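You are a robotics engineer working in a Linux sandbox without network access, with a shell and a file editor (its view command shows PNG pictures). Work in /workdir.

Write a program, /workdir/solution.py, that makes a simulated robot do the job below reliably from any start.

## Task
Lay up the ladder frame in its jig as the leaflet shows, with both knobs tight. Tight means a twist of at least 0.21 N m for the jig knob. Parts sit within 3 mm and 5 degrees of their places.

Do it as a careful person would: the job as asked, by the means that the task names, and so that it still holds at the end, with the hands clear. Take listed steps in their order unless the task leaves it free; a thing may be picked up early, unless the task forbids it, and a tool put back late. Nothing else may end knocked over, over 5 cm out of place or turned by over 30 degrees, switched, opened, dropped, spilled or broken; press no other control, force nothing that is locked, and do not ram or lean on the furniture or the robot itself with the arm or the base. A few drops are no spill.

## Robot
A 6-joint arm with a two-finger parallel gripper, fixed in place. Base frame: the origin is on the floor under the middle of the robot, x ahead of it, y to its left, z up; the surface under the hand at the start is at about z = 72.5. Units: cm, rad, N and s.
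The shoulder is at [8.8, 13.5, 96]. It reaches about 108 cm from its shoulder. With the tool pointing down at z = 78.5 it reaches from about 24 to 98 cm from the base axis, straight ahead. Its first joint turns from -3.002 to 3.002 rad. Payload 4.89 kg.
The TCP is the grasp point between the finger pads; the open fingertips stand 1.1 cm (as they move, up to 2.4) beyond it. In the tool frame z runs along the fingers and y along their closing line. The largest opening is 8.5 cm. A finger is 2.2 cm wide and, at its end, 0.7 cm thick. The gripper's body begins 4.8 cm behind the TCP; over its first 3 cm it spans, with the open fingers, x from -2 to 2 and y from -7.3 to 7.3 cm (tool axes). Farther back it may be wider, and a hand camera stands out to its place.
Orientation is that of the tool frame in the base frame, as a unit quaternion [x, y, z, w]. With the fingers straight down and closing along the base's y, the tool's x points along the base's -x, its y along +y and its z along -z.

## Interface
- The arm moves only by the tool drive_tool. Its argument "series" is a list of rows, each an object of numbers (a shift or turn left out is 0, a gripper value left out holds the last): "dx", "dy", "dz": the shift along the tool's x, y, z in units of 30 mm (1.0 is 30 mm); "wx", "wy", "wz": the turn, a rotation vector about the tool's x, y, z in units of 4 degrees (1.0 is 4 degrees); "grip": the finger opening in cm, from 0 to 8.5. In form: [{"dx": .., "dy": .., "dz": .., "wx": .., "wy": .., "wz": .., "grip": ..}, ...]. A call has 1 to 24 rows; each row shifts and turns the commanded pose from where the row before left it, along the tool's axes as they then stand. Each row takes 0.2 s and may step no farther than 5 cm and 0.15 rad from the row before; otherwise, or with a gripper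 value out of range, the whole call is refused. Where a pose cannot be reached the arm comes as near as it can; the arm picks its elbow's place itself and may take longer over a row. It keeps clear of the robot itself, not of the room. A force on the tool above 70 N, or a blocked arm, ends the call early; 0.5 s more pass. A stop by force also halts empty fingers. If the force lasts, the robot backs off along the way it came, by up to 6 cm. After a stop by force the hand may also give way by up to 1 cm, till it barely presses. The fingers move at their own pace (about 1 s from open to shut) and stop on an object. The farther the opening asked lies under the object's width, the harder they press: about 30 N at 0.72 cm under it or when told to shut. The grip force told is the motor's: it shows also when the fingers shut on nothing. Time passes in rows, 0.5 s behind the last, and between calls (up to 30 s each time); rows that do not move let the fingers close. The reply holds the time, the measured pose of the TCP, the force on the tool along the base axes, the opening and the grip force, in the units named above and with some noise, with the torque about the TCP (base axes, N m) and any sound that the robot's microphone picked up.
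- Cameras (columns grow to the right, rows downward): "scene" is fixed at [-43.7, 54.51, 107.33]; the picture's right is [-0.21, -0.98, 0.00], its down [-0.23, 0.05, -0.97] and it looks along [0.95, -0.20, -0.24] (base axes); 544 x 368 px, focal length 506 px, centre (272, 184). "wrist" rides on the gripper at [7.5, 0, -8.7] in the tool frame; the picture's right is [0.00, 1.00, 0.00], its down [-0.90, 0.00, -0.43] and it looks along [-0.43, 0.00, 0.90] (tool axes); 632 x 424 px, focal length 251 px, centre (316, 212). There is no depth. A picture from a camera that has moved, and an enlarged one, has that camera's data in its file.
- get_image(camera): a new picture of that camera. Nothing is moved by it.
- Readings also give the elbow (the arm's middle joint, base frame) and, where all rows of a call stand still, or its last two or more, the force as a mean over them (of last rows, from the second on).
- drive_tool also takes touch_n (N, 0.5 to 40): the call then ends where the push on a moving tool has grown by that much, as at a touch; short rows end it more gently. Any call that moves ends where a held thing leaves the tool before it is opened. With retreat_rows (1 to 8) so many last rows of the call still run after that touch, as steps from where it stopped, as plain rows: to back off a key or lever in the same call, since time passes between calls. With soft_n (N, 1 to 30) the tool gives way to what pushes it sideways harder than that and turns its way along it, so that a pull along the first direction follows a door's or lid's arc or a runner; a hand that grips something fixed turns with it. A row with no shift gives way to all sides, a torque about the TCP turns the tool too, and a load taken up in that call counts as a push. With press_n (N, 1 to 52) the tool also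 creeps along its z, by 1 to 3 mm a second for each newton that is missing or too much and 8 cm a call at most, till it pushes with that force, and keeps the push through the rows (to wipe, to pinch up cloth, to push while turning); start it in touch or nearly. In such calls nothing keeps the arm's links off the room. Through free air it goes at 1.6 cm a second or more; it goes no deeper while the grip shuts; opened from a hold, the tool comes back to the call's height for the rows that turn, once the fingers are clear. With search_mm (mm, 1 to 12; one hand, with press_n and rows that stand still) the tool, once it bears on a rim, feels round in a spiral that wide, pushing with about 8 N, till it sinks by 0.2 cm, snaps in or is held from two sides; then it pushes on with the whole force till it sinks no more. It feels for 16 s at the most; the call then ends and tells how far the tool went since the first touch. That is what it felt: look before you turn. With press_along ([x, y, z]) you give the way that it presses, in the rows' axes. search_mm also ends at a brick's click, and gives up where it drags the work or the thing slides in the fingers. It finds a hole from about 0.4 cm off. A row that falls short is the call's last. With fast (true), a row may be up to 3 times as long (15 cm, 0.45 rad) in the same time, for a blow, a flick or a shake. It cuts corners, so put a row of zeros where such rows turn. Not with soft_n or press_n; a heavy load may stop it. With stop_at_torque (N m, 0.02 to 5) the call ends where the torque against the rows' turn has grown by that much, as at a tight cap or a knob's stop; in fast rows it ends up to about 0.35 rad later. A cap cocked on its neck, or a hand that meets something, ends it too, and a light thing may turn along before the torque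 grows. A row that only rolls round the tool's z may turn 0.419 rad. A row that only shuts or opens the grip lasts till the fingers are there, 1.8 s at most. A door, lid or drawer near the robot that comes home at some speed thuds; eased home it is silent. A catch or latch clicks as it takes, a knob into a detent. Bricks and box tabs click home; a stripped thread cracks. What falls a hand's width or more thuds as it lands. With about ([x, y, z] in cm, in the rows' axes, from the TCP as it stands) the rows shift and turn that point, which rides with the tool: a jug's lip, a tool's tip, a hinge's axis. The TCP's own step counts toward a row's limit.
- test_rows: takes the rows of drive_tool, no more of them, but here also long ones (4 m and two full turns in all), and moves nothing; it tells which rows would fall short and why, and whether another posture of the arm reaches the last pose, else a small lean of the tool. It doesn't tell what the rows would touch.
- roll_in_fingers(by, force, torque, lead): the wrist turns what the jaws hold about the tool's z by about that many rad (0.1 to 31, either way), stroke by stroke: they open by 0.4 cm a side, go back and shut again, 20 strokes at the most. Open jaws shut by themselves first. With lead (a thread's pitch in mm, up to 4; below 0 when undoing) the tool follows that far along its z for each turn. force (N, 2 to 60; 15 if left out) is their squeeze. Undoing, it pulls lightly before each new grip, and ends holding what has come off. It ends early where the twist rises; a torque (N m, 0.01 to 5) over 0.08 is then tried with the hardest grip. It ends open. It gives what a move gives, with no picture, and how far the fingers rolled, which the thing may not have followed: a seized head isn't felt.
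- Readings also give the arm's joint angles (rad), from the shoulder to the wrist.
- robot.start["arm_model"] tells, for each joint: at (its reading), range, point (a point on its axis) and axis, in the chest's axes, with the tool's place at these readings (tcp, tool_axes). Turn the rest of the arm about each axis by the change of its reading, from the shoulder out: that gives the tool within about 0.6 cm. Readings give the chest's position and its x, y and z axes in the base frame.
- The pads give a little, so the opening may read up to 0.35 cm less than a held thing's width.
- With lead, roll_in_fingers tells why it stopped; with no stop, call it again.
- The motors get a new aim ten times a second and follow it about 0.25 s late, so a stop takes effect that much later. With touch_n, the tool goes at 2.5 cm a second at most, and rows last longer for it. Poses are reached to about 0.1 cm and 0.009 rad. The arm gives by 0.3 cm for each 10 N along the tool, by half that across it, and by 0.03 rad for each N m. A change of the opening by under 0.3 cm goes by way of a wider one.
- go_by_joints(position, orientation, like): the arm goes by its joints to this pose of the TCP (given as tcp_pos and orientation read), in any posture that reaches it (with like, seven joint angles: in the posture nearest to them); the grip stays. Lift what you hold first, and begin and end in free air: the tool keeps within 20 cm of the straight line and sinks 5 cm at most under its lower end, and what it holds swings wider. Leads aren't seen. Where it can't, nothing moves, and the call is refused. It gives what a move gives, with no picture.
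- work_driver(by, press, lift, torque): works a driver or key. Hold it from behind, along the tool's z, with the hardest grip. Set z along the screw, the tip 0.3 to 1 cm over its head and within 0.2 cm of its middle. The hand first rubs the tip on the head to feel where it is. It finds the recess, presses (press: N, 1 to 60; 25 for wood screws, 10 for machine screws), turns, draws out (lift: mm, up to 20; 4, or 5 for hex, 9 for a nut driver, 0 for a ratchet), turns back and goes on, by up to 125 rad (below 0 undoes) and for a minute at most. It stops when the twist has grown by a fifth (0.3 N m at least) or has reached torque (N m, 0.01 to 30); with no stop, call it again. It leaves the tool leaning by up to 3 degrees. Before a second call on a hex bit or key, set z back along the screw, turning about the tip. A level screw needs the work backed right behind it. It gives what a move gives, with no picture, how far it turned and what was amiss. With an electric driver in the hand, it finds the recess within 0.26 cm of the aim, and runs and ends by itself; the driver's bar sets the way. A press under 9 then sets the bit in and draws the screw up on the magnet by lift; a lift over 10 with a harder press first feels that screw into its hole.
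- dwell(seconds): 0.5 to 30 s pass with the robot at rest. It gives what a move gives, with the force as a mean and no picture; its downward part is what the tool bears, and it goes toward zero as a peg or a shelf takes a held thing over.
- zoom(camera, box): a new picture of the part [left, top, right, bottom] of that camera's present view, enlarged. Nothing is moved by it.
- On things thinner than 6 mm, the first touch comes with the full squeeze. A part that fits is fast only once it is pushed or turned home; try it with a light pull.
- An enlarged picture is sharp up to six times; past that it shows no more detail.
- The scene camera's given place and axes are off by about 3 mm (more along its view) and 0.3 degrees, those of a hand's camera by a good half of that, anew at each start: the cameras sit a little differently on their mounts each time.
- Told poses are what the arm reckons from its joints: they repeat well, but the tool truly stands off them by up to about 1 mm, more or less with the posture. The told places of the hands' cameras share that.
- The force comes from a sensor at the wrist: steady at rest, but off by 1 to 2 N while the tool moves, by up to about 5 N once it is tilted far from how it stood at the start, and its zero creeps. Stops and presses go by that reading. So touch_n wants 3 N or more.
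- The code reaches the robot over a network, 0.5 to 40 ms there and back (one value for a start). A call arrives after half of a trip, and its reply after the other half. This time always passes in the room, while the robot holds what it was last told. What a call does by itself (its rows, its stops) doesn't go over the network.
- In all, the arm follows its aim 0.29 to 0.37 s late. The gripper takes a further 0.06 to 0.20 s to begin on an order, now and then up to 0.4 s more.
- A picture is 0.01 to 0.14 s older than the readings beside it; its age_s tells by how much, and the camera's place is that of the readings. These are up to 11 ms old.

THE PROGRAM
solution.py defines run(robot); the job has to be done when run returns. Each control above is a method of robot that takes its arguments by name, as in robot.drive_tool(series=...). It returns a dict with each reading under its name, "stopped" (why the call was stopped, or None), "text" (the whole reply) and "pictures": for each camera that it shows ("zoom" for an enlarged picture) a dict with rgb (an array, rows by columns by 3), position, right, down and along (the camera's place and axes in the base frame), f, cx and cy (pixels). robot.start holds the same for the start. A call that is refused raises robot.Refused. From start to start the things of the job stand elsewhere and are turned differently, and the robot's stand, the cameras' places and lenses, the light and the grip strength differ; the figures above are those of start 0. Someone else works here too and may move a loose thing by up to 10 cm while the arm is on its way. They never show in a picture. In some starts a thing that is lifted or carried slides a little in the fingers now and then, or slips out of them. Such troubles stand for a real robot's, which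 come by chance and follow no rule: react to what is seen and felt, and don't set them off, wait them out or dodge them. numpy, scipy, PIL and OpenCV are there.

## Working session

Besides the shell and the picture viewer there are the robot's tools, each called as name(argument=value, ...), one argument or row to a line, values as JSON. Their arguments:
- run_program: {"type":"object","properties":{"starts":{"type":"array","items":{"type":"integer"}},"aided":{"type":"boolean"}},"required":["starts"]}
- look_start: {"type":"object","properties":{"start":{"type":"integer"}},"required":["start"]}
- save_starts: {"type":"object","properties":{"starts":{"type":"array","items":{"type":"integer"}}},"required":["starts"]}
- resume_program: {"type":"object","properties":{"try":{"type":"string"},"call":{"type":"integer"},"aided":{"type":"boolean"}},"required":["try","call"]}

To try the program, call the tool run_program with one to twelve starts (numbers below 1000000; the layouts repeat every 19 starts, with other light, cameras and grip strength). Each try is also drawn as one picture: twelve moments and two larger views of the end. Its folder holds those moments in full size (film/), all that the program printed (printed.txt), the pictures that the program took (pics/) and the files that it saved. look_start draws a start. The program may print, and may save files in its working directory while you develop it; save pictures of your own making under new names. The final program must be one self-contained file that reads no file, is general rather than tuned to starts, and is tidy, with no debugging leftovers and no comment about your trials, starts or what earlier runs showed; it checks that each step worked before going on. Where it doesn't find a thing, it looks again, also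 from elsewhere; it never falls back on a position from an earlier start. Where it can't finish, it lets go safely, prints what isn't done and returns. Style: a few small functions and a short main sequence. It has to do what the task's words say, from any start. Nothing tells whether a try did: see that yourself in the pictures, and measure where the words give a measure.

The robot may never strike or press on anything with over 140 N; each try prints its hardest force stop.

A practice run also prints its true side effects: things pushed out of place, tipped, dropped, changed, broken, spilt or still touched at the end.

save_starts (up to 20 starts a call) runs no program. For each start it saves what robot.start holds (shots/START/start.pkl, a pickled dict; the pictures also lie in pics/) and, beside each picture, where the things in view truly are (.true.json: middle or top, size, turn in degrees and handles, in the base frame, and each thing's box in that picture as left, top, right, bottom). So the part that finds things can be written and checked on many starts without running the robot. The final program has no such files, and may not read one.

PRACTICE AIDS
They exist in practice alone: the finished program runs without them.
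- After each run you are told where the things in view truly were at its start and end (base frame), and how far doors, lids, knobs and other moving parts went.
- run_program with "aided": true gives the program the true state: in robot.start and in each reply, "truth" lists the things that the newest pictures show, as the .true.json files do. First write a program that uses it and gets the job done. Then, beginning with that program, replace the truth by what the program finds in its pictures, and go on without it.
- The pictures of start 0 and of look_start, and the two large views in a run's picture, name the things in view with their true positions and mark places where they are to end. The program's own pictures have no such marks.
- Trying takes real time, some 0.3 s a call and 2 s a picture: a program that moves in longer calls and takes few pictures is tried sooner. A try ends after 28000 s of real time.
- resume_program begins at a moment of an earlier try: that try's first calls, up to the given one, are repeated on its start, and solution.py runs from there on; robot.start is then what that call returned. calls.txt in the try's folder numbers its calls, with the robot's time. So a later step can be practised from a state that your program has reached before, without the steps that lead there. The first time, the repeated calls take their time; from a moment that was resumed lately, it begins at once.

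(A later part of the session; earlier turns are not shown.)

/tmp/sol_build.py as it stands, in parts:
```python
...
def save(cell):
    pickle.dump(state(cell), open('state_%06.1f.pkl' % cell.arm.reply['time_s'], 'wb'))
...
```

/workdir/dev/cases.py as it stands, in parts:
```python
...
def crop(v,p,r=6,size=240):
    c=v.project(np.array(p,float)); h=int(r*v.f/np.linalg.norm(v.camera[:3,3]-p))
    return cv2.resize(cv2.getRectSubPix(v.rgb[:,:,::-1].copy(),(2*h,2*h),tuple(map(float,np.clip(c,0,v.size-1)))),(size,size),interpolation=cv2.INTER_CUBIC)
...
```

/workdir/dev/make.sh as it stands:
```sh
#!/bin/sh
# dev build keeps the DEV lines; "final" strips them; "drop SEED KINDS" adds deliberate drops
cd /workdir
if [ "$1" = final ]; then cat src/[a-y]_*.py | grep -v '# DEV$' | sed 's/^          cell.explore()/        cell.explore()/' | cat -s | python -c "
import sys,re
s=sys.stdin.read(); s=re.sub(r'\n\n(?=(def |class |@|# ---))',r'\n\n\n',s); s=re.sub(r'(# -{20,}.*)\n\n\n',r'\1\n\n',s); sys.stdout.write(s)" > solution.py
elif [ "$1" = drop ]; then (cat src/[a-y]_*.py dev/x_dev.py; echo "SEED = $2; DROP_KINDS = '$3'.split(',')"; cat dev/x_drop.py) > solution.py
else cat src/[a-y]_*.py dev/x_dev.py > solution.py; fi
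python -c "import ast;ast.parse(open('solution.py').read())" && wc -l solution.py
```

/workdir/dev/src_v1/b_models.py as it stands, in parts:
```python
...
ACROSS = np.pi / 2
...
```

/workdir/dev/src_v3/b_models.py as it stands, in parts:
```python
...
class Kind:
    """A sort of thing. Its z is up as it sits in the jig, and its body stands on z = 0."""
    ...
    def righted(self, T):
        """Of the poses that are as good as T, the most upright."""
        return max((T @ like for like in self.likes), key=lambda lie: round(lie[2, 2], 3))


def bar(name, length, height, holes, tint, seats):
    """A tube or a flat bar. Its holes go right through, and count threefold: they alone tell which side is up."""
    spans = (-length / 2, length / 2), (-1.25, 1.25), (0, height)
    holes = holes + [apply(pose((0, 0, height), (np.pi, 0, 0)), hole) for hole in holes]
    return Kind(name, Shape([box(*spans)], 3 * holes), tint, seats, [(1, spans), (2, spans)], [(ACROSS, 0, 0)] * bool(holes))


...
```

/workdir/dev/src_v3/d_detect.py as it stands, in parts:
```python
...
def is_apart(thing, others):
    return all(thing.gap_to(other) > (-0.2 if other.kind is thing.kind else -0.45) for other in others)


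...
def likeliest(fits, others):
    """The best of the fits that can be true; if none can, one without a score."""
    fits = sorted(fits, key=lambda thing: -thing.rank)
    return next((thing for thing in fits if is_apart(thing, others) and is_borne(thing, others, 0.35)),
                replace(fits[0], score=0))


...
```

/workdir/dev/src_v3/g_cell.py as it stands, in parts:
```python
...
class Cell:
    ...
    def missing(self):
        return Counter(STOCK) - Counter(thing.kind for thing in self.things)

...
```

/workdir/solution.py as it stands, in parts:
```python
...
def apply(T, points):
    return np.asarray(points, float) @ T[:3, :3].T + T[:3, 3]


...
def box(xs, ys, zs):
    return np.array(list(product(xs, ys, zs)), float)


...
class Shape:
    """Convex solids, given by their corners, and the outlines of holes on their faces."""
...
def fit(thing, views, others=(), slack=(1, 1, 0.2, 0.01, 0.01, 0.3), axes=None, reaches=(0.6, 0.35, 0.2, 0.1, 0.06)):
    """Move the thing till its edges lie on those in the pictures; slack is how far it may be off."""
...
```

```bash
cd /workdir; ls runs/032_start409 | head -20; ls runs/032_start409/film; ls dev; for d in runs/032_*; do echo == $d; grep -E 'TROUBLE|FAST|PUSHED|parked|searched|forget|rolled' $d/log.txt | cut -c1-260; done
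```

```text
calls.txt
film
film.png
log.txt
pics
printed.txt
search_0206.4.pkl
search_0341.2.pkl
search_0528.7.pkl
search_0709.4.pkl
search_0740.1.pkl
search_0805.8.pkl
solution.py
state_0044.4.pkl
state_0100.0.pkl
state_0129.3.pkl
state_0156.9.pkl
state_0186.2.pkl
state_0247.6.pkl
state_0286.6.pkl
00_0s.png
01_40s.png
02_111s.png
03_142s.png
04_199s.png
05_291s.png
06_411s.png
07_568s.png
08_778s.png
09_912s.png
10_1132s.png
11_1338s.png
base.py
calib.pkl
cases.py
collect.py
final_v2.py
final_v3.py
found0.pkl
found1.pkl
found10.pkl
found11.pkl
found12.pkl
found13.pkl
found14.pkl
found15.pkl
found16.pkl
found17.pkl
found18.pkl
found2.pkl
found3.pkl
found4.pkl
found5.pkl
found6.pkl
found7.pkl
found8.pkl
found9.pkl
inserts.py
load.py
make.sh
mont.py
picat.py
resume.py
scores.py
shapefit.py
src
src_v1
src_v2
src_v3
tools.py
x_dev.py
x_drop.py
== runs/032_start401
 299 TROUBLE the part slipped out of the fingers 0.0 [49.63 57.29 84.31]  | stopped in row 18: the held thing left the tool; the commanded pose is now the measured one
 339 parked [-30.    -3.    -0.49   2.06  -1.58  -0.51] [ 0.    0.05 -0.19] [1.6, 1.9, 2.2]
 348 TROUBLE the end tube is not where it was 4.55 [38.55 53.68 88.46] 
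 455 searched [ 0.09 -0.23  0.28] [-1.3, 1.6, 0.2]  | stopped in row 3: it sank and bears again, or is held from two sides; the commanded pose is now the measured one
 773 rolled [49.47 45.83 83.15] 4.8 [0.0, -0.03, -0.01]  | fingers rolled: 18.326 | strokes: 7
 838 rolled [49.5  45.94 82.97] 4.8 [0.01, -0.03, -0.02]  | fingers rolled: 15.708 | strokes: 6
 875 rolled [49.51 45.93 82.94] 4.84 [0.03, -0.02, -0.01]  | fingers rolled: 3.979 | strokes: 4 | stopped: the twist at the wrist rose to the torque asked for
 968 rolled [59.96 35.47 83.21] 4.75 [-0.04, 0.0, -0.01]  | fingers rolled: 18.151 | strokes: 7
1034 rolled [60.   35.48 82.96] 4.75 [-0.02, -0.02, -0.02]  | fingers rolled: 15.882 | strokes: 6
1070 rolled [60.02 35.47 82.91] 4.73 [0.03, -0.07, -0.01]  | fingers rolled: 3.979 | strokes: 4 | stopped: the twist at the wrist rose to the torque asked for
== runs/032_start402
 131 searched [-0.02 -0.19  0.07] [-0.5, 0.9, -0.1]  | stopped in row 3: it sank and bears again, or is held from two sides; the commanded pose is now the measured one
 290 searched [-0.06  0.    1.25] [0.1, 0.6, -0.1]  | stopped in row 3: it sank and bears again, or is held from two sides; the commanded pose is now the measured one
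 300 searched [-0.08 -0.06  1.12] [0.1, -0.3, -1.0]  | stopped in row 3: it sank and bears again, or is held from two sides; the commanded pose is now the measured one
 314 searched [ 0.01  0.04 -0.23] [0.0, -0.2, 1.2]  | stopped in row 3: it sank and bears again, or is held from two sides; the commanded pose is now the measured one
 476 searched [-0.24 -0.27  0.15] [2.5, 2.1, -0.8]  | stopped in row 3: it sank and bears again, or is held from two sides; the commanded pose is now the measured one
 628 parked [-30.    -6.    -3.59  -0.    -0.    -1.31] [ 0.06  0.04 -0.06] [0.5, 0.0, 0.8]
 753 rolled [53.12 42.34 83.11] 4.77 [0.03, 0.03, 0.01]  | fingers rolled: 18.326 | strokes: 7
 818 rolled [53.09 42.35 82.91] 4.74 [0.02, 0.09, 0.0]  | fingers rolled: 15.708 | strokes: 6
 854 rolled [53.09 42.34 82.9 ] 4.74 [0.07, 0.02, 0.0]  | fingers rolled: 3.979 | strokes: 4 | stopped: the twist at the wrist rose to the torque asked for
 887 parked [-27.   -0.   -3.2  -0.   -0.   -0. ] [ 0.03  0.01 -0.01] [-1.1, 0.0, 2.6]
 914 searched [-0.05  0.01  0.11] [0.2, -0.1, 0.3]  | stopped in row 3: it sank and bears again, or is held from two sides; the commanded pose is now the measured one
 981 rolled [63.52 31.82 83.34] 4.74 [0.04, 0.09, 0.0]  | fingers rolled: 18.326 | strokes: 7
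1047 rolled [63.52 31.84 83.11] 4.74 [0.01, 0.11, 0.0]  | fingers rolled: 15.708 | strokes: 6
1084 rolled [63.56 31.89 83.13] 4.59 [-0.04, 0.14, 0.0]  | fingers rolled: 3.979 | strokes: 4 | stopped: the twist at the wrist rose to the torque asked for
== runs/032_start403
 261 parked [-54.   -12.    -2.53  -0.61   1.48   0.61] [-0.   -0.04  0.01] [0.2, -0.3, 0.5]
 837 rolled [49.59 45.91 83.11] 4.67 [0.04, -0.02, 0.01]  | fingers rolled: 18.326 | strokes: 7
 904 rolled [49.67 45.84 82.86] 4.67 [0.07, -0.03, 0.0]  | fingers rolled: 15.708 | strokes: 6
 942 rolled [49.59 45.85 82.83] 4.61 [0.07, 0.0, -0.01]  | fingers rolled: 3.944 | strokes: 4 | stopped: the twist at the wrist rose to the torque asked for
1040 rolled [60.09 35.38 83.17] 4.67 [0.05, -0.01, -0.02]  | fingers rolled: 18.151 | strokes: 7
1107 rolled [60.12 35.43 82.91] 4.67 [0.04, -0.06, -0.01]  | fingers rolled: 15.882 | strokes: 6
1145 rolled [60.09 35.41 82.85] 4.61 [0.05, -0.02, -0.02]  | fingers rolled: 3.927 | strokes: 4 | stopped: the twist at the wrist rose to the torque asked for
== runs/032_start404
 680 rolled [53.06 42.35 83.32] 4.74 [-0.07, -0.04, 0.02]  | fingers rolled: 18.326 | strokes: 7
 746 rolled [53.08 42.34 82.96] 4.74 [-0.03, -0.04, 0.01]  | fingers rolled: 15.708 | strokes: 6
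 782 rolled [53.1  42.37 82.93] 4.59 [0.01, 0.0, 0.0]  | fingers rolled: 3.979 | strokes: 4 | stopped: the twist at the wrist rose to the torque asked for
 818 parked [-27.     0.    -3.17   0.     0.    -0.  ] [-0.07 -0.09  0.1 ] [-0.6, -0.4, 0.4]
 908 rolled [63.52 31.87 83.22] 4.77 [0.06, -0.07, -0.01]  | fingers rolled: 18.326 | strokes: 7
 974 rolled [63.55 31.88 83.01] 4.74 [0.06, -0.03, -0.02]  | fingers rolled: 15.708 | strokes: 6
1012 rolled [63.58 31.91 83.01] 4.74 [0.05, -0.02, 0.0]  | fingers rolled: 3.979 | strokes: 4 | stopped: the twist at the wrist rose to the torque asked for
== runs/032_start405
 258 searched [-0.19  0.08 -0.17] [-0.2, 1.0, -2.3]  | stopped in row 3: it sank and bears again, or is held from two sides; the commanded pose is now the measured one
 467 searched [-0.21  0.05  0.29] [0.5, 0.2, -0.3]  | stopped in row 3: it sank and bears again, or is held from two sides; the commanded pose is now the measured one
 628 parked [-30.    -6.    -3.58   0.     0.     1.31] [ 0.01 -0.    0.03] [-1.5, 1.0, -0.1]
 753 rolled [42.47 45.96 83.29] 4.74 [-0.17, -0.23, 0.01]  | fingers rolled: 18.5 | strokes: 7
 818 rolled [42.48 45.99 83.13] 4.74 [-0.2, -0.2, 0.02]  | fingers rolled: 15.708 | strokes: 6
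 854 rolled [42.47 45.95 83.09] 4.74 [-0.18, -0.14, 0.01]  | fingers rolled: 3.997 | strokes: 4 | stopped: the twist at the wrist rose to the torque asked for
 948 rolled [52.88 35.56 83.23] 4.74 [-0.14, -0.14, 0.01]  | fingers rolled: 18.5 | strokes: 7
1014 rolled [52.96 35.5  83.08] 4.74 [-0.13, -0.17, 0.0]  | fingers rolled: 15.708 | strokes: 6
1050 rolled [52.96 35.5  83.05] 4.74 [-0.14, -0.12, 0.01]  | fingers rolled: 3.997 | strokes: 4 | stopped: the twist at the wrist rose to the torque asked for
== runs/032_start406
 280 searched [-0.18 -0.06 -0.1 ] [2.2, 1.6, -0.8]  | stopped in row 3: it sank and bears again, or is held from two sides; the commanded pose is now the measured one
 337 TROUBLE the fingers did not get the end tube 3.87 [37.28 76.74 75.42] 
 522 searched [ 0.1  -0.   -0.16] [0.3, 0.8, 1.2]  | stopped in row 3: it sank and bears again, or is held from two sides; the commanded pose is now the measured one
 779 rolled [53.13 42.43 83.33] 4.72 [-0.05, 0.03, 0.01]  | fingers rolled: 18.326 | strokes: 7
 845 rolled [53.12 42.41 83.16] 4.72 [-0.05, 0.04, 0.01]  | fingers rolled: 15.708 | strokes: 6
 882 rolled [53.08 42.4  83.12] 4.64 [-0.03, 0.07, 0.0]  | fingers rolled: 3.944 | strokes: 4 | stopped: the twist at the wrist rose to the torque asked for
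 914 parked [-27.01   0.    -3.13   0.     0.    -0.  ] [-0.02 -0.04  0.07] [1.3, 0.2, 1.1]
1008 rolled [63.58 31.93 83.24] 4.72 [0.05, 0.08, 0.02]  | fingers rolled: 18.326 | strokes: 7
1075 rolled [63.53 31.88 83.02] 4.72 [0.05, 0.07, 0.03]  | fingers rolled: 15.708 | strokes: 6
1112 rolled [63.56 31.92 82.97] 4.72 [-0.04, 0.05, 0.02]  | fingers rolled: 3.927 | strokes: 4 | stopped: the twist at the wrist rose to the torque asked for
== runs/032_start407
 227 TROUBLE the fingers met something by the pin 6.8 [74.43 31.05 77.53]  | stopped in row 9: the force on the tool changed by as much as was asked; the commanded pose now lies on the row's line, as far along as the tool got
 305 parked [-39.   -12.    -2.58   1.76   0.73  -1.76] [-0.02  0.05 -0.25] [-0.4, -0.1, -0.6]
 818 parked [-27.    -6.    -3.18   0.     0.    -0.  ] [ 0.05 -0.06 -0.01] [0.4, 0.7, 1.4]
 909 rolled [53.09 49.45 83.17] 4.72 [-0.05, 0.0, -0.01]  | fingers rolled: 18.326 | strokes: 7
 976 rolled [53.09 49.41 82.86] 4.72 [-0.08, -0.01, -0.01]  | fingers rolled: 15.708 | strokes: 6
1014 rolled [53.12 49.45 82.86] 4.6 [-0.06, 0.03, -0.01]  | fingers rolled: 3.91 | strokes: 4 | stopped: the twist at the wrist rose to the torque asked for
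1051 parked [-27.    -6.    -3.18   0.     0.    -0.  ] [0.03 0.09 0.  ] [0.6, 0.9, 0.7]
1144 rolled [63.63 39.05 83.16] 4.72 [-0.01, 0.01, -0.01]  | fingers rolled: 18.5 | strokes: 7
1211 rolled [63.58 38.95 82.79] 4.72 [-0.07, 0.05, -0.01]  | fingers rolled: 15.708 | strokes: 6
1249 rolled [63.54 38.93 82.73] 4.6 [-0.01, 0.08, -0.01]  | fingers rolled: 3.91 | strokes: 4 | stopped: the twist at the wrist rose to the torque asked for
== runs/032_start408
 240 searched [-0.14  0.14 -0.09] [0.8, 0.7, -0.7]  | stopped in row 3: it sank and bears again, or is held from two sides; the commanded pose is now the measured one
 398 TROUBLE the fingers did not get the bush 3.48 [77.81 40.99 77.52] 
 585 parked [-36.    -6.    -3.56   0.     0.    -0.26] [-0.07 -0.01  0.06] [0.3, 0.7, 0.6]
 637 searched [0.05 0.02 0.  ] [-0.8, -2.0, 9.7] 
 863 rolled [49.59 45.86 83.26] 4.72 [-0.09, 0.05, 0.02]  | fingers rolled: 18.326 | strokes: 7
 931 rolled [49.57 45.85 82.99] 4.72 [-0.07, 0.02, 0.02]  | fingers rolled: 15.708 | strokes: 6
 969 rolled [49.59 45.86 82.95] 4.6 [-0.05, 0.06, 0.04]  | fingers rolled: 3.927 | strokes: 4 | stopped: the twist at the wrist rose to the torque asked for
1065 rolled [60.05 35.48 83.26] 4.76 [-0.05, -0.01, 0.04]  | fingers rolled: 18.151 | strokes: 7
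1133 rolled [59.99 35.36 82.9 ] 4.76 [-0.05, -0.01, 0.06]  | fingers rolled: 15.708 | strokes: 6
1171 rolled [60.04 35.46 82.8 ] 4.72 [-0.05, 0.03, 0.03]  | fingers rolled: 4.102 | strokes: 4 | stopped: the twist at the wrist rose to the torque asked for
== runs/032_start409
 197 TROUBLE the fingers met something by the rail 3.88 [36.7  55.2  77.23]  | stopped in row 12: the force on the tool changed by as much as was asked; the commanded pose now lies on the row's line, as far along as the tool got
 331 TROUBLE the part slipped out of the fingers 0.0 [41.69 49.14 83.75]  | stopped in row 19: the held thing left the tool; the commanded pose is now the measured one
 469 searched [0.25 0.07 0.1 ] [-2.3, -0.1, 0.8]  | stopped in row 3: it sank and bears again, or is held from two sides; the commanded pose is now the measured one
 520 TROUBLE the part slipped out of the fingers 0.0 [76.57 21.6  85.92]  | stopped in row 10: the held thing left the tool; the commanded pose is now the measured one
 683 parked [-30.    -6.    -3.58   0.     0.     1.31] [ 0.04 -0.01  0.01] [-1.1, -0.1, 3.6]
 701 TROUBLE the part slipped out of the fingers 0.0 [37.51 51.72 86.61]  | stopped in row 10: the held thing left the tool; the commanded pose is now the measured one
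 732 TROUBLE the part slipped out of the fingers 0.0 [37.57 51.51 86.38]  | stopped in row 9: the held thing left the tool; the commanded pose is now the measured one
 795 TROUBLE the part slipped out of the fingers 0.0 [76.65 21.88 80.06]  | stopped in row 10: the held thing left the tool; the commanded pose is now the measured one
 868 parked [ 42.   -15.    -1.88   0.58  -2.14  -2.22] [ 0.11 -0.03 -0.03] [-2.5, 1.1, -0.3]
 909 parked [-27.   -12.    -2.84   0.01  -0.02  -2.62] [-0.05 -0.05 -0.12] [-2.1, 1.1, 1.2]
1003 rolled [49.63 45.93 83.63] 4.72 [-0.08, -0.19, 0.03]  | fingers rolled: 18.326 | strokes: 7
1069 rolled [49.66 45.94 83.45] 4.72 [-0.16, -0.17, 0.02]  | fingers rolled: 15.708 | strokes: 6
1106 rolled [49.63 45.87 83.44] 4.72 [-0.16, -0.23, 0.02]  | fingers rolled: 3.979 | strokes: 4 | stopped: the twist at the wrist rose to the torque asked for
1140 parked [-27.     0.    -3.18   0.     0.     0.  ] [ 0.01 -0.03 -0.03] [-1.5, 0.7, 3.4]
1230 rolled [60.05 35.42 83.27] 4.72 [-0.14, -0.22, 0.02]  | fingers rolled: 18.326 | strokes: 7
1295 rolled [60.01 35.4  82.93] 4.72 [-0.15, -0.11, 0.01]  | fingers rolled: 15.708 | strokes: 6
1332 rolled [59.98 35.37 82.88] 4.72 [-0.08, -0.16, 0.01]  | fingers rolled: 3.979 | strokes: 4 | stopped: the twist at the wrist rose to the torque asked for
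== runs/032_start410
 726 rolled [49.51 45.94 83.18] 4.67 [0.0, -0.1, -0.04]  | fingers rolled: 18.326 | strokes: 7
 793 rolled [49.57 45.96 83.01] 4.67 [0.01, -0.06, -0.03]  | fingers rolled: 15.708 | strokes: 6
 831 rolled [49.57 45.97 82.97] 4.6 [0.1, -0.05, -0.04]  | fingers rolled: 3.91 | strokes: 4 | stopped: the twist at the wrist rose to the torque asked for
 927 rolled [60.04 35.53 83.35] 4.67 [-0.03, -0.05, -0.04]  | fingers rolled: 18.151 | strokes: 7
 995 rolled [60.03 35.45 83.18] 4.67 [-0.02, -0.1, -0.03]  | fingers rolled: 15.882 | strokes: 6
1033 rolled [60.05 35.47 83.13] 4.6 [0.04, -0.07, -0.03]  | fingers rolled: 3.91 | strokes: 4 | stopped: the twist at the wrist rose to the torque asked for
== runs/032_start411
 228 searched [-0.04  0.05 -0.05] [-0.5, 0.0, -2.0]  | stopped in row 3: it sank and bears again, or is held from two sides; the commanded pose is now the measured one
 290 TROUBLE the fingers did not get the end tube 3.87 [24.43 71.09 75.51] 
 736 rolled [53.1  49.44 83.31] 4.77 [-0.05, -0.07, 0.02]  | fingers rolled: 18.326 | strokes: 7
 801 rolled [53.04 49.38 83.08] 4.77 [-0.1, -0.02, 0.03]  | fingers rolled: 15.708 | strokes: 6
 838 rolled [53.09 49.43 82.98] 4.74 [-0.04, -0.05, 0.04]  | fingers rolled: 3.979 | strokes: 4 | stopped: the twist at the wrist rose to the torque asked for
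 933 rolled [63.58 39.   83.24] 4.77 [-0.07, -0.06, 0.06]  | fingers rolled: 18.5 | strokes: 7
 998 rolled [63.58 38.96 83.05] 4.77 [-0.07, -0.05, 0.04]  | fingers rolled: 15.708 | strokes: 6
1034 rolled [63.59 38.97 83.02] 4.8 [-0.09, -0.04, 0.05]  | fingers rolled: 3.979 | strokes: 4 | stopped: the twist at the wrist rose to the torque asked for
== runs/032_start412
 711 rolled [56.62 45.94 83.18] 4.74 [-0.01, -0.13, -0.01]  | fingers rolled: 18.326 | strokes: 7
 777 rolled [56.63 45.94 83.08] 4.74 [0.02, -0.13, 0.0]  | fingers rolled: 15.708 | strokes: 6
 814 rolled [56.62 45.91 83.04] 4.74 [0.01, -0.07, -0.02]  | fingers rolled: 3.944 | strokes: 4 | stopped: the twist at the wrist rose to the torque asked for
 848 parked [-27.    -6.    -3.17  -0.     0.    -0.  ] [ 0.03  0.1  -0.04] [0.7, -0.9, 3.2]
 880 searched [-0.15 -0.02  0.14] [-0.8, -0.8, 1.2]  | stopped in row 3: it sank and bears again, or is held from two sides; the commanded pose is now the measured one
 948 rolled [67.09 35.46 83.26] 4.81 [0.0, -0.07, -0.01]  | fingers rolled: 18.326 | strokes: 7
1015 rolled [67.15 35.45 83.11] 4.81 [0.02, -0.14, -0.02]  | fingers rolled: 15.708 | strokes: 6
1052 rolled [67.07 35.49 83.09] 4.81 [-0.01, -0.11, 0.0]  | fingers rolled: 4.032 | strokes: 4 | stopped: the twist at the wrist rose to the torque asked for
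```

```bash
cd /workdir; for s in 406:337 407:227 408:398 409:197 411:290; do d=runs/032_start${s%%:*}; t=${s##*:}; echo == $d; awk -v t=$t '$1>t-25 && $1<t+45' $d/log.txt | cut -c1-220; done; echo; awk '$1>270 && $1<325' runs/032_start402/log.txt | cut -c1-200
```

```text
== runs/032_start406
 313 in hand 0.88 0.88 [ 0.01 -0.06 -0.   -0.   -0.    0.  ] 2.48 [-0.2, 0.4, -1.3] [-0.07, -0.03, 0.01]
 313 host 0.83 [ 0.04 -0.    0.01]
 314 in hand 0.88 0.88 [ 0.02 -0.    0.01  0.   -0.    0.  ] 2.48 [0.0, 0.1, -0.5] [-0.03, 0.0, -0.01]
 314 host 0.86 [ 0.05 -0.02  0.01]
 318 down [-0.    0.04 -0.07] [-0.2, 0.8, 2.4] [0.08, -0.17, 0.0]
 324 PLACED end tube 0.87 0.67 [-0.04 -0.03  0.19  0.   -0.04 -0.  ]
 328 seen end tube 0.9 [ 0.03  0.03 -0.    0.    0.   -0.  ] grasp 0.16 2.5 [-42.97  13.2   -0.55   0.79  -3.04   0.  ]
 336 grip 0.0 19.1 [ 0.   -0.07 -0.03  0.   -0.    0.  ] [0.0, 0.8, 0.1] [-0.13, 0.01, 0.0]
 337 TROUBLE the fingers did not get the end tube 3.87 [37.28 76.74 75.42] 
 349 match end tube 0.89 [-36.19  11.15  -3.51   0.     0.     0.62]
 358 seen end tube 0.9 [-0.01  0.04 -0.    0.    0.   -0.  ] grasp 0.15 2.5 [-36.19  11.15  -0.45   0.95  -2.99  -0.  ]
 366 grip 2.48 24.2 [-0.09 -0.05  0.03  0.   -0.01  0.  ] [-0.3, 0.8, 1.2] [-0.12, -0.07, 0.0]
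 375 in hand 0.86 0.86 [ 0.09 -0.06  0.05 -0.    0.    0.  ] 2.48 [0.1, 0.9, -1.3] [-0.13, 0.01, 0.0]
 375 host 0.84 [-0.01  0.02  0.02]
 377 in hand 0.86 0.86 [-0.01  0.04 -0.    0.    0.   -0.  ] 2.48 [-0.2, 1.0, -1.1] [-0.16, -0.02, 0.0]
 377 host 0.85 [0.01 0.06 0.02]
 381 down [ 0.06  0.07 -0.1 ] [0.5, 0.9, -0.1] [-0.06, 0.03, 0.0]
== runs/032_start407
 223 seen pin 0.58 [-0.    0.11 -0.02  0.01 -0.    0.  ] grasp 7.91 5.4 [20.88  2.07 -0.9  -0.22 -2.84 -0.11]
 227 touch [ 0.71  0.13 -2.28  0.    0.    0.  ]
 227 TROUBLE the fingers met something by the pin 6.8 [74.43 31.05 77.53]  | stopped in row 9: the force on the tool changed by as much as was asked; the commanded pose now lies on the row's line, as far along as the too
 238 match pin 0.63 [19.78  1.47 -2.59 -1.05  1.3   1.05]
 252   close 0.75 [19.85  1.46 -2.93 -0.99  1.34  0.99] [-1. -0. -0.]
== runs/032_start408
 379 PLACED cross tube 0.93 0.55 [ 0.13  0.05  0.08 -0.   -0.01 -0.  ]
 390 seen bush 0.78 [-0.01 -0.01 -0.    0.   -0.   -0.  ] grasp 0.21 2.08 [15.97 16.39  1.48  1.59 -2.71  0.  ]
 397 grip 0.0 27.0 [-0.03  0.04  0.03  0.    0.   -0.01] [0.1, 0.6, -0.1] [-0.1, 0.03, 0.05]
 398 TROUBLE the fingers did not get the bush 3.48 [77.81 40.99 77.52] 
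 408 match bush 0.7 [20.86 16.25 -2.59 -1.85  0.28  2.23]
 428 seen bush 0.82 [-0.    0.04 -0.    0.    0.    0.02] grasp 0.23 2.08 [ 30.48 -19.58   1.48   1.57  -2.72   0.  ]
 435 grip 2.08 33.6 [ 0.01 -0.    0.04  0.    0.01  0.  ] [0.3, 0.1, 0.3] [-0.07, 0.06, 0.04]
== runs/032_start409
 176 in hand 0.65 0.67 [-0.04  0.04 -0.01  0.01  0.    0.  ] 2.0 [0.3, -0.5, -0.8] [0.09, 0.03, 0.01]
 176 host 0.9 [-0.01  0.02 -0.02]
 177 in hand 0.7 0.72 [ 0.01 -0.03  0.01  0.    0.    0.  ] 2.0 [-0.1, -0.5, -0.7] [0.07, -0.02, 0.01]
 177 host 0.89 [-0.    0.02 -0.05]
 181 down [0.03 0.01 0.01] [-0.4, -0.1, 0.4] [0.03, -0.05, 0.01]
 186 PLACED pin 0.6 0.13 [-0.02  0.04  0.01  0.    0.    0.  ]
 191 seen rail 0.91 [ 0.   -0.01 -0.    0.   -0.   -0.  ] grasp 0.29 2.5 [-23.05  -2.48   0.26   2.26  -2.19   0.  ]
 197 touch [-0.    0.02 -0.94 -0.   -0.   -0.  ]
 197 TROUBLE the fingers met something by the rail 3.88 [36.7  55.2  77.23]  | stopped in row 12: the force on the tool changed by as much as was asked; the commanded pose now lies on the row's line, as far along as the 
 206 match rail 0.91 [-25.87   6.74  -3.58  -0.     0.    -1.54]
 219 seen rail 0.91 [-0.01 -0.01 -0.    0.   -0.   -0.  ] grasp 0.67 2.5 [-25.87   6.74   0.68   2.25  -2.19  -0.  ]
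 228 grip 2.48 29.4 [-0.03 -0.01 -0.02 -0.    0.   -0.  ] [-0.1, 0.1, 0.0] [-0.08, 0.12, 0.01]
 234 in hand 0.91 0.91 [ 0.04 -0.05  0.01 -0.   -0.    0.  ] 2.48 [-0.1, -0.6, -4.6] [0.1, 0.0, 0.01]
 234 host 0.85 [-0.01 -0.02  0.03]
 235 in hand 0.92 0.92 [ 0.03  0.03  0.01  0.   -0.   -0.  ] 2.48 [0.1, -0.6, -4.6] [0.08, 0.01, -0.01]
 235 host 0.87 [-0.01  0.01 -0.  ]
 240 down [0.01 0.03 0.  ] [0.4, 0.2, -2.2] [-0.09, -0.07, 0.04]
 241 pushed [-2.5, -1.7, -2.4] None
== runs/032_start411
 270 PLACED rail 0.93 0.79 [-0.05 -0.1   0.21  0.    0.02  0.  ]
 275 PLACED rail 0.94 0.27 [-0.01 -0.07 -0.04 -0.   -0.   -0.  ]
 280 seen end tube 0.93 [-0.01  0.02 -0.   -0.   -0.    0.  ] grasp 0.05 2.5 [-43.03  -5.    -0.54   2.67  -1.66   0.  ]
 288 grip 0.0 30.3 [-0.08 -0.03 -0.06  0.    0.    0.  ] [-0.3, -0.1, 0.2] [0.05, -0.03, 0.04]
 290 TROUBLE the fingers did not get the end tube 3.87 [24.43 71.09 75.51] 
 299 match end tube 0.91 [-51.85  -0.96  -3.54  -0.     0.    -1.  ]
 307 seen end tube 0.89 [ 0.03 -0.   -0.    0.    0.   -0.  ] grasp 0.08 2.5 [-47.54  10.79  -0.54   3.06  -0.72   0.  ]
 314 grip 2.5 40.9 [ 0.    0.03  0.08 -0.01 -0.01  0.  ] [-1.0, -0.2, 1.5] [0.14, -0.14, 0.01]
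 320 in hand 0.93 0.93 [-0.06 -0.05 -0.02 -0.    0.01  0.  ] 2.5 [-0.8, 0.3, -1.7] [-0.04, -0.09, 0.03]
 320 host 0.88 [ 0.05 -0.03  0.01]
 322 in hand 0.92 0.92 [-0.02  0.01 -0.01  0.    0.   -0.  ] 2.5 [-0.7, 0.7, -1.2] [-0.1, -0.08, 0.03]
 322 host 0.9 [ 0.05 -0.02 -0.02]
 326 down [-0.05  0.02 -0.07] [-0.7, 0.2, 0.5] [-0.05, -0.04, 0.02]
 331 PLACED end tube 0.92 0.3 [ 0.03 -0.03  0.04 -0.   -0.03 -0.  ]

 277 grip 2.48 34.6 [ 0.05  0.06 -0.1   0.   -0.    0.  ] [-0.2, -0.5, 0.0] [0.08, -0.06, 0.0]
 283 in hand 0.86 0.86 [-0.02 -0.02  0.01 -0.    0.01  0.  ] 2.48 [-0.2, 0.0, -2.2] [-0.01, -0.01, 0.02]
 283 host 0.86 [ 0.01 -0.04 -0.02]
 284 in hand 0.85 0.85 [ 0.01 -0.03  0.02 -0.    0.01 -0.  ] 2.48 [0.0, 0.1, -1.4] [0.0, 0.01, 0.01]
 284 host 0.88 [ 0.03 -0.04 -0.03]
 286 down [0.08 0.06 2.4 ] [-0.9, -0.1, -1.3] [0.03, -0.13, 0.01]
 290 searched [-0.06  0.    1.25] [0.1, 0.6, -0.1]  | stopped in row 3: it sank and bears again, or is held from two sides; the commanded pose is now the measured one
 292 in hand 0.64 0.91 [ 0.21 -0.01  0.07 -0.   -0.13 -0.  ] 2.48 [-0.2, 0.0, -2.2] [0.02, -0.03, 0.0]
 292 host 0.88 [ 0.03 -0.04 -0.02]
 295 down [ 0.05 -0.06  2.43] [0.3, 0.0, -1.6] [0.01, 0.05, 0.0]
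 300 searched [-0.08 -0.06  1.12] [0.1, -0.3, -1.0]  | stopped in row 3: it sank and bears again, or is held from two sides; the commanded pose is now the measured one
 303 in hand 0.88 0.88 [ 0.08  0.02  0.03  0.   -0.01 -0.01] 2.48 [0.2, 0.0, -1.6] [0.01, 0.03, -0.01]
 303 host 0.9 [ 0.02 -0.03 -0.04]
 306 down [ 0.07 -0.02  1.62] [0.3, -0.5, -1.6] [0.07, 0.05, -0.01]
 314 searched [ 0.01  0.04 -0.23] [0.0, -0.2, 1.2]  | stopped in row 3: it sank and bears again, or is held from two sides; the commanded pose is now the measured one
 320 PLACED end tube 0.89 0.58 [-0.16 -0.01  0.07  0.   -0.    0.  ]
```

```bash
cd /workdir; python - <<'E'
from PIL import Image, ImageDraw
import glob
ims=[]
for d in sorted(glob.glob('runs/032_*')):
    im=Image.open(d+'/film.png').convert('RGB')
    c=im.crop((660,600,1260,1000)).resize((480,320)); ImageDraw.Draw(c).text((4,4),d[-3:],fill='white'); ims.append(c)
W=Image.new('RGB',(480*3,320*4))
for i,c in enumerate(ims): W.paste(c,(480*(i%3),320*(i//3)))
W.save('/tmp/ends32.png')
ims=[]
for d in sorted(glob.glob('runs/032_*')):
    f=sorted(glob.glob(d+'/film/*.png'))[-1]
    im=Image.open(f).convert('RGB'); print(im.size,end=' ')
    ims.append(im)
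E
```

```text
(640, 400) (640, 400) (640, 400) (640, 400) (640, 400) (640, 400) (640, 400) (640, 400) (640, 400) (640, 400) (640, 400) (640, 400) 
```

View /tmp/ends32.png

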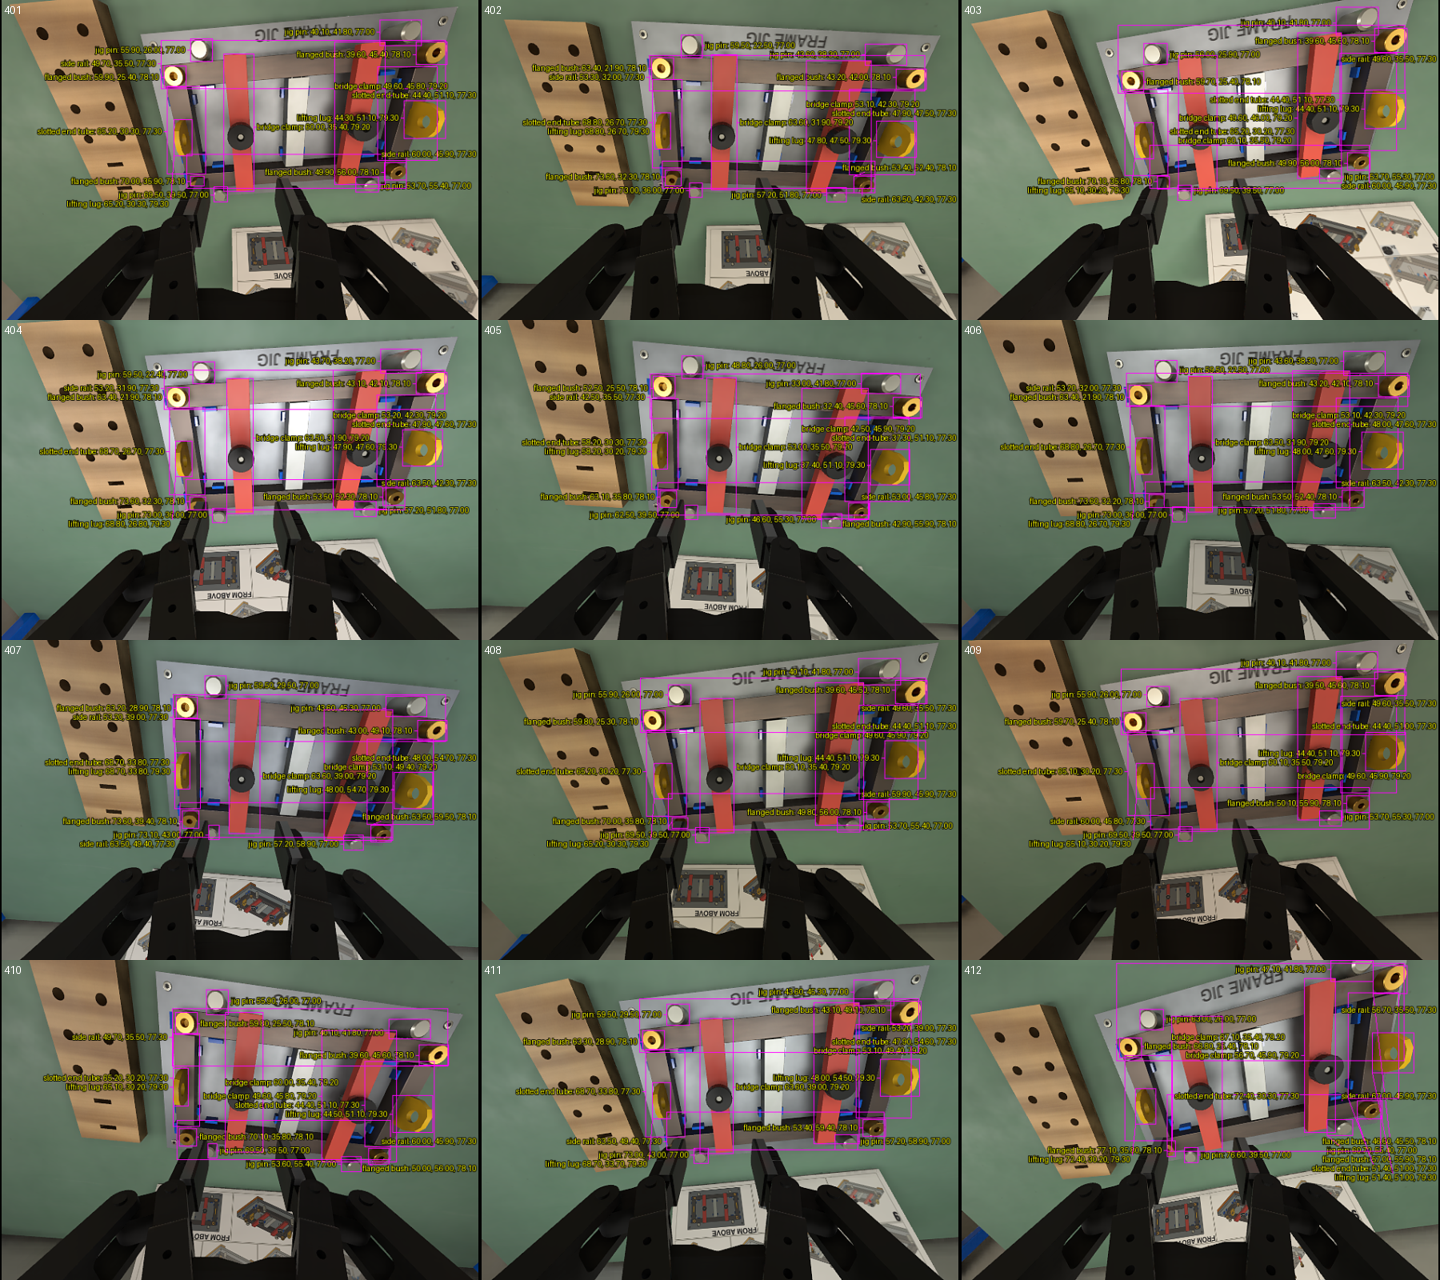

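```bash
cd /workdir; awk '$1>205 && $1<345' runs/032_start407/log.txt | cut -c1-220
```

```text
 223 seen pin 0.58 [-0.    0.11 -0.02  0.01 -0.    0.  ] grasp 7.91 5.4 [20.88  2.07 -0.9  -0.22 -2.84 -0.11]
 227 touch [ 0.71  0.13 -2.28  0.    0.    0.  ]
 227 TROUBLE the fingers met something by the pin 6.8 [74.43 31.05 77.53]  | stopped in row 9: the force on the tool changed by as much as was asked; the commanded pose now lies on the row's line, as far along as the too
 238 match pin 0.63 [19.78  1.47 -2.59 -1.05  1.3   1.05]
 252   close 0.75 [19.85  1.46 -2.93 -0.99  1.34  0.99] [-1. -0. -0.]
 280 seen pin 0.69 [-0.   -0.02 -0.02 -0.02 -0.   -0.  ] grasp 7.2 5.4 [20.67  2.15 -1.22 -0.2  -3.1  -0.01]
 288 grip 5.47 35.6 [ 0.01  0.01 -0.03  0.    0.   -0.  ] [0.1, 0.3, 0.8] [-0.05, 0.0, 0.0]
 305 parked [-39.   -12.    -2.58   1.76   0.73  -1.76] [-0.02  0.05 -0.25] [-0.4, -0.1, -0.6]
 316 seen pin 0.64 [ 0.    0.44  0.05  0.03 -0.   -0.  ] grasp 1.37 2.0 [-40.89 -13.89  -0.73  -0.98   2.37   0.3 ]
 323 grip 2.0 36.5 [-0.03  0.05 -0.    0.01  0.    0.  ] [0.5, 0.2, 0.6] [-0.03, 0.09, 0.05]
 334 in hand 0.86 0.86 [-0.13  0.02 -0.06 -0.    0.   -0.  ] 2.0 [-0.7, 1.2, -2.7] [-0.28, -0.17, 0.07]
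 334 host 0.88 [-0.01  0.02  0.01]
 336 in hand 0.86 0.86 [-0.01  0.   -0.   -0.   -0.   -0.  ] 2.0 [-0.7, 1.0, -2.8] [-0.27, -0.19, 0.08]
 336 host 0.88 [-0.    0.01  0.01]
 339 down [-0.01  0.    0.04] [-0.3, 1.0, -0.9] [-0.31, -0.18, 0.09]
```

```bash
cd /workdir; sh dev/make.sh final; cat > /tmp/lint.py <<'E'
import ast,re,collections
src=open('/workdir/solution.py').read(); tree=ast.parse(src)
loads=collections.Counter()
for n in ast.walk(tree):
    if isinstance(n,ast.Name) and isinstance(n.ctx,ast.Load): loads[n.id]+=1
    if isinstance(n,ast.Attribute) and isinstance(n.ctx,ast.Load): loads[n.attr]+=1
for n in ast.walk(tree):
    if isinstance(n,(ast.FunctionDef,ast.ClassDef)) and not loads[n.name] and not n.name.startswith('__'): print('unused def',n.name)
    if isinstance(n,(ast.Import,ast.ImportFrom)):
        for a in n.names:
            if not loads[a.asname or a.name]: print('unused import',a.name)
    if isinstance(n,ast.Attribute) and isinstance(n.ctx,ast.Store) and not loads[n.attr]: print('unused attr',n.attr)
for n in tree.body:
    if isinstance(n,ast.Assign):
        for t in ast.walk(n):
            if isinstance(t,ast.Name) and isinstance(t.ctx,ast.Store) and not loads[t.id]: print('unused const',t.id)
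for f in ast.walk(tree):
    if isinstance(f,ast.FunctionDef):
        l={n.id for n in ast.walk(f) if isinstance(n,ast.Name) and isinstance(n.ctx,ast.Load)}
        s={n.id for n in ast.walk(f) if isinstance(n,ast.Name) and isinstance(n.ctx,ast.Store)}|{a.arg for a in f.args.args}
        if s-l-{'_','self'}: print(f.name,'unused',s-l-{'_','self'})
        if f.end_lineno-f.lineno>24: print('long',f.name,f.end_lineno-f.lineno)
for i,l in enumerate(src.splitlines(),1):
    if len(l)>122: print(i,len(l),l)
print(re.findall(r'DEV|log\(|open\(|pickle|truth',src))
E
python /tmp/lint.py
```

```text
1476 solution.py
unused def run
unused const _
long __init__ 25
237 125     return Kind(name, Shape([box(*spans)], 3 * holes), tint, seats, [(1, spans), (2, spans)], [(ACROSS, 0, 0)] * bool(holes))
575 124     return likeliest([fit(replace(bar, pose=bar.kind.righted(guess.pose)), views, others, (0.5, 0.5, 0.3, 0.03, 0.03, 0.03))
832 126     face, middle, corners = (apply(inv(level), points) for points in (box(*steps), kind.shape.middles[0], kind.shape.corners))
1139 123                 if self.missing()[kind] and thing.score > 0.25 and len(alike) < 5 and is_apart(thing, self.things + alike):
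['log(']
```

```bash
cd /workdir; python - <<'E'
import re
def sub(f,a,b):
    s=open(f).read(); assert s.count(a)==1,(f,a,s.count(a)); open(f,'w').write(s.replace(a,b))
sub('src/b_models.py',"""    return Kind(name, Shape([box(*spans)], 3 * holes), tint, seats, [(1, spans), (2, spans)], [(ACROSS, 0, 0)] * bool(holes))
""","""    tumbles = [(ACROSS, 0, 0)] if holes else []
    return Kind(name, Shape([box(*spans)], 3 * holes), tint, seats, [(1, spans), (2, spans)], tumbles)
""")
sub('src/d_detect.py',"""    return likeliest([fit(replace(bar, pose=bar.kind.righted(guess.pose)), views, others, (0.5, 0.5, 0.3, 0.03, 0.03, 0.03))
                      for guess in guesses], others)
""","""    guesses = [replace(bar, pose=bar.kind.righted(guess.pose)) for guess in guesses]
    return likeliest([fit(guess, views, others, (0.5, 0.5, 0.3, 0.03, 0.03, 0.03)) for guess in guesses], others)
""")
sub('src/f_plan.py',"""    face, middle, corners = (apply(inv(level), points) for points in (box(*steps), kind.shape.middles[0], kind.shape.corners))
""","""    face = apply(inv(level), box(*steps))
    middle, corners = apply(inv(level), kind.shape.middles[0]), apply(inv(level), kind.shape.corners)
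""")
sub('src/g_cell.py',"""                if self.missing()[kind] and thing.score > 0.25 and len(alike) < 5 and is_apart(thing, self.things + alike):
""","""                wanted = self.missing()[kind] and len(alike) < 5
                if wanted and thing.score > 0.25 and is_apart(thing, self.things + alike):
""")
E
sh dev/make.sh final; python /tmp/lint.py; grep -n 'log(' solution.py; awk 'length>120{print FNR": "length}' solution.py; sh dev/make.sh
```

```text
1479 solution.py
unused def run
unused const _
long __init__ 25
['log(']
498:    red, green, blue = np.moveaxis(np.log(rooted ** 2 + 8), -1, 0)
249: 122
275: 121
288: 122
395: 122
913: 121
1042: 122
1543 solution.py
```

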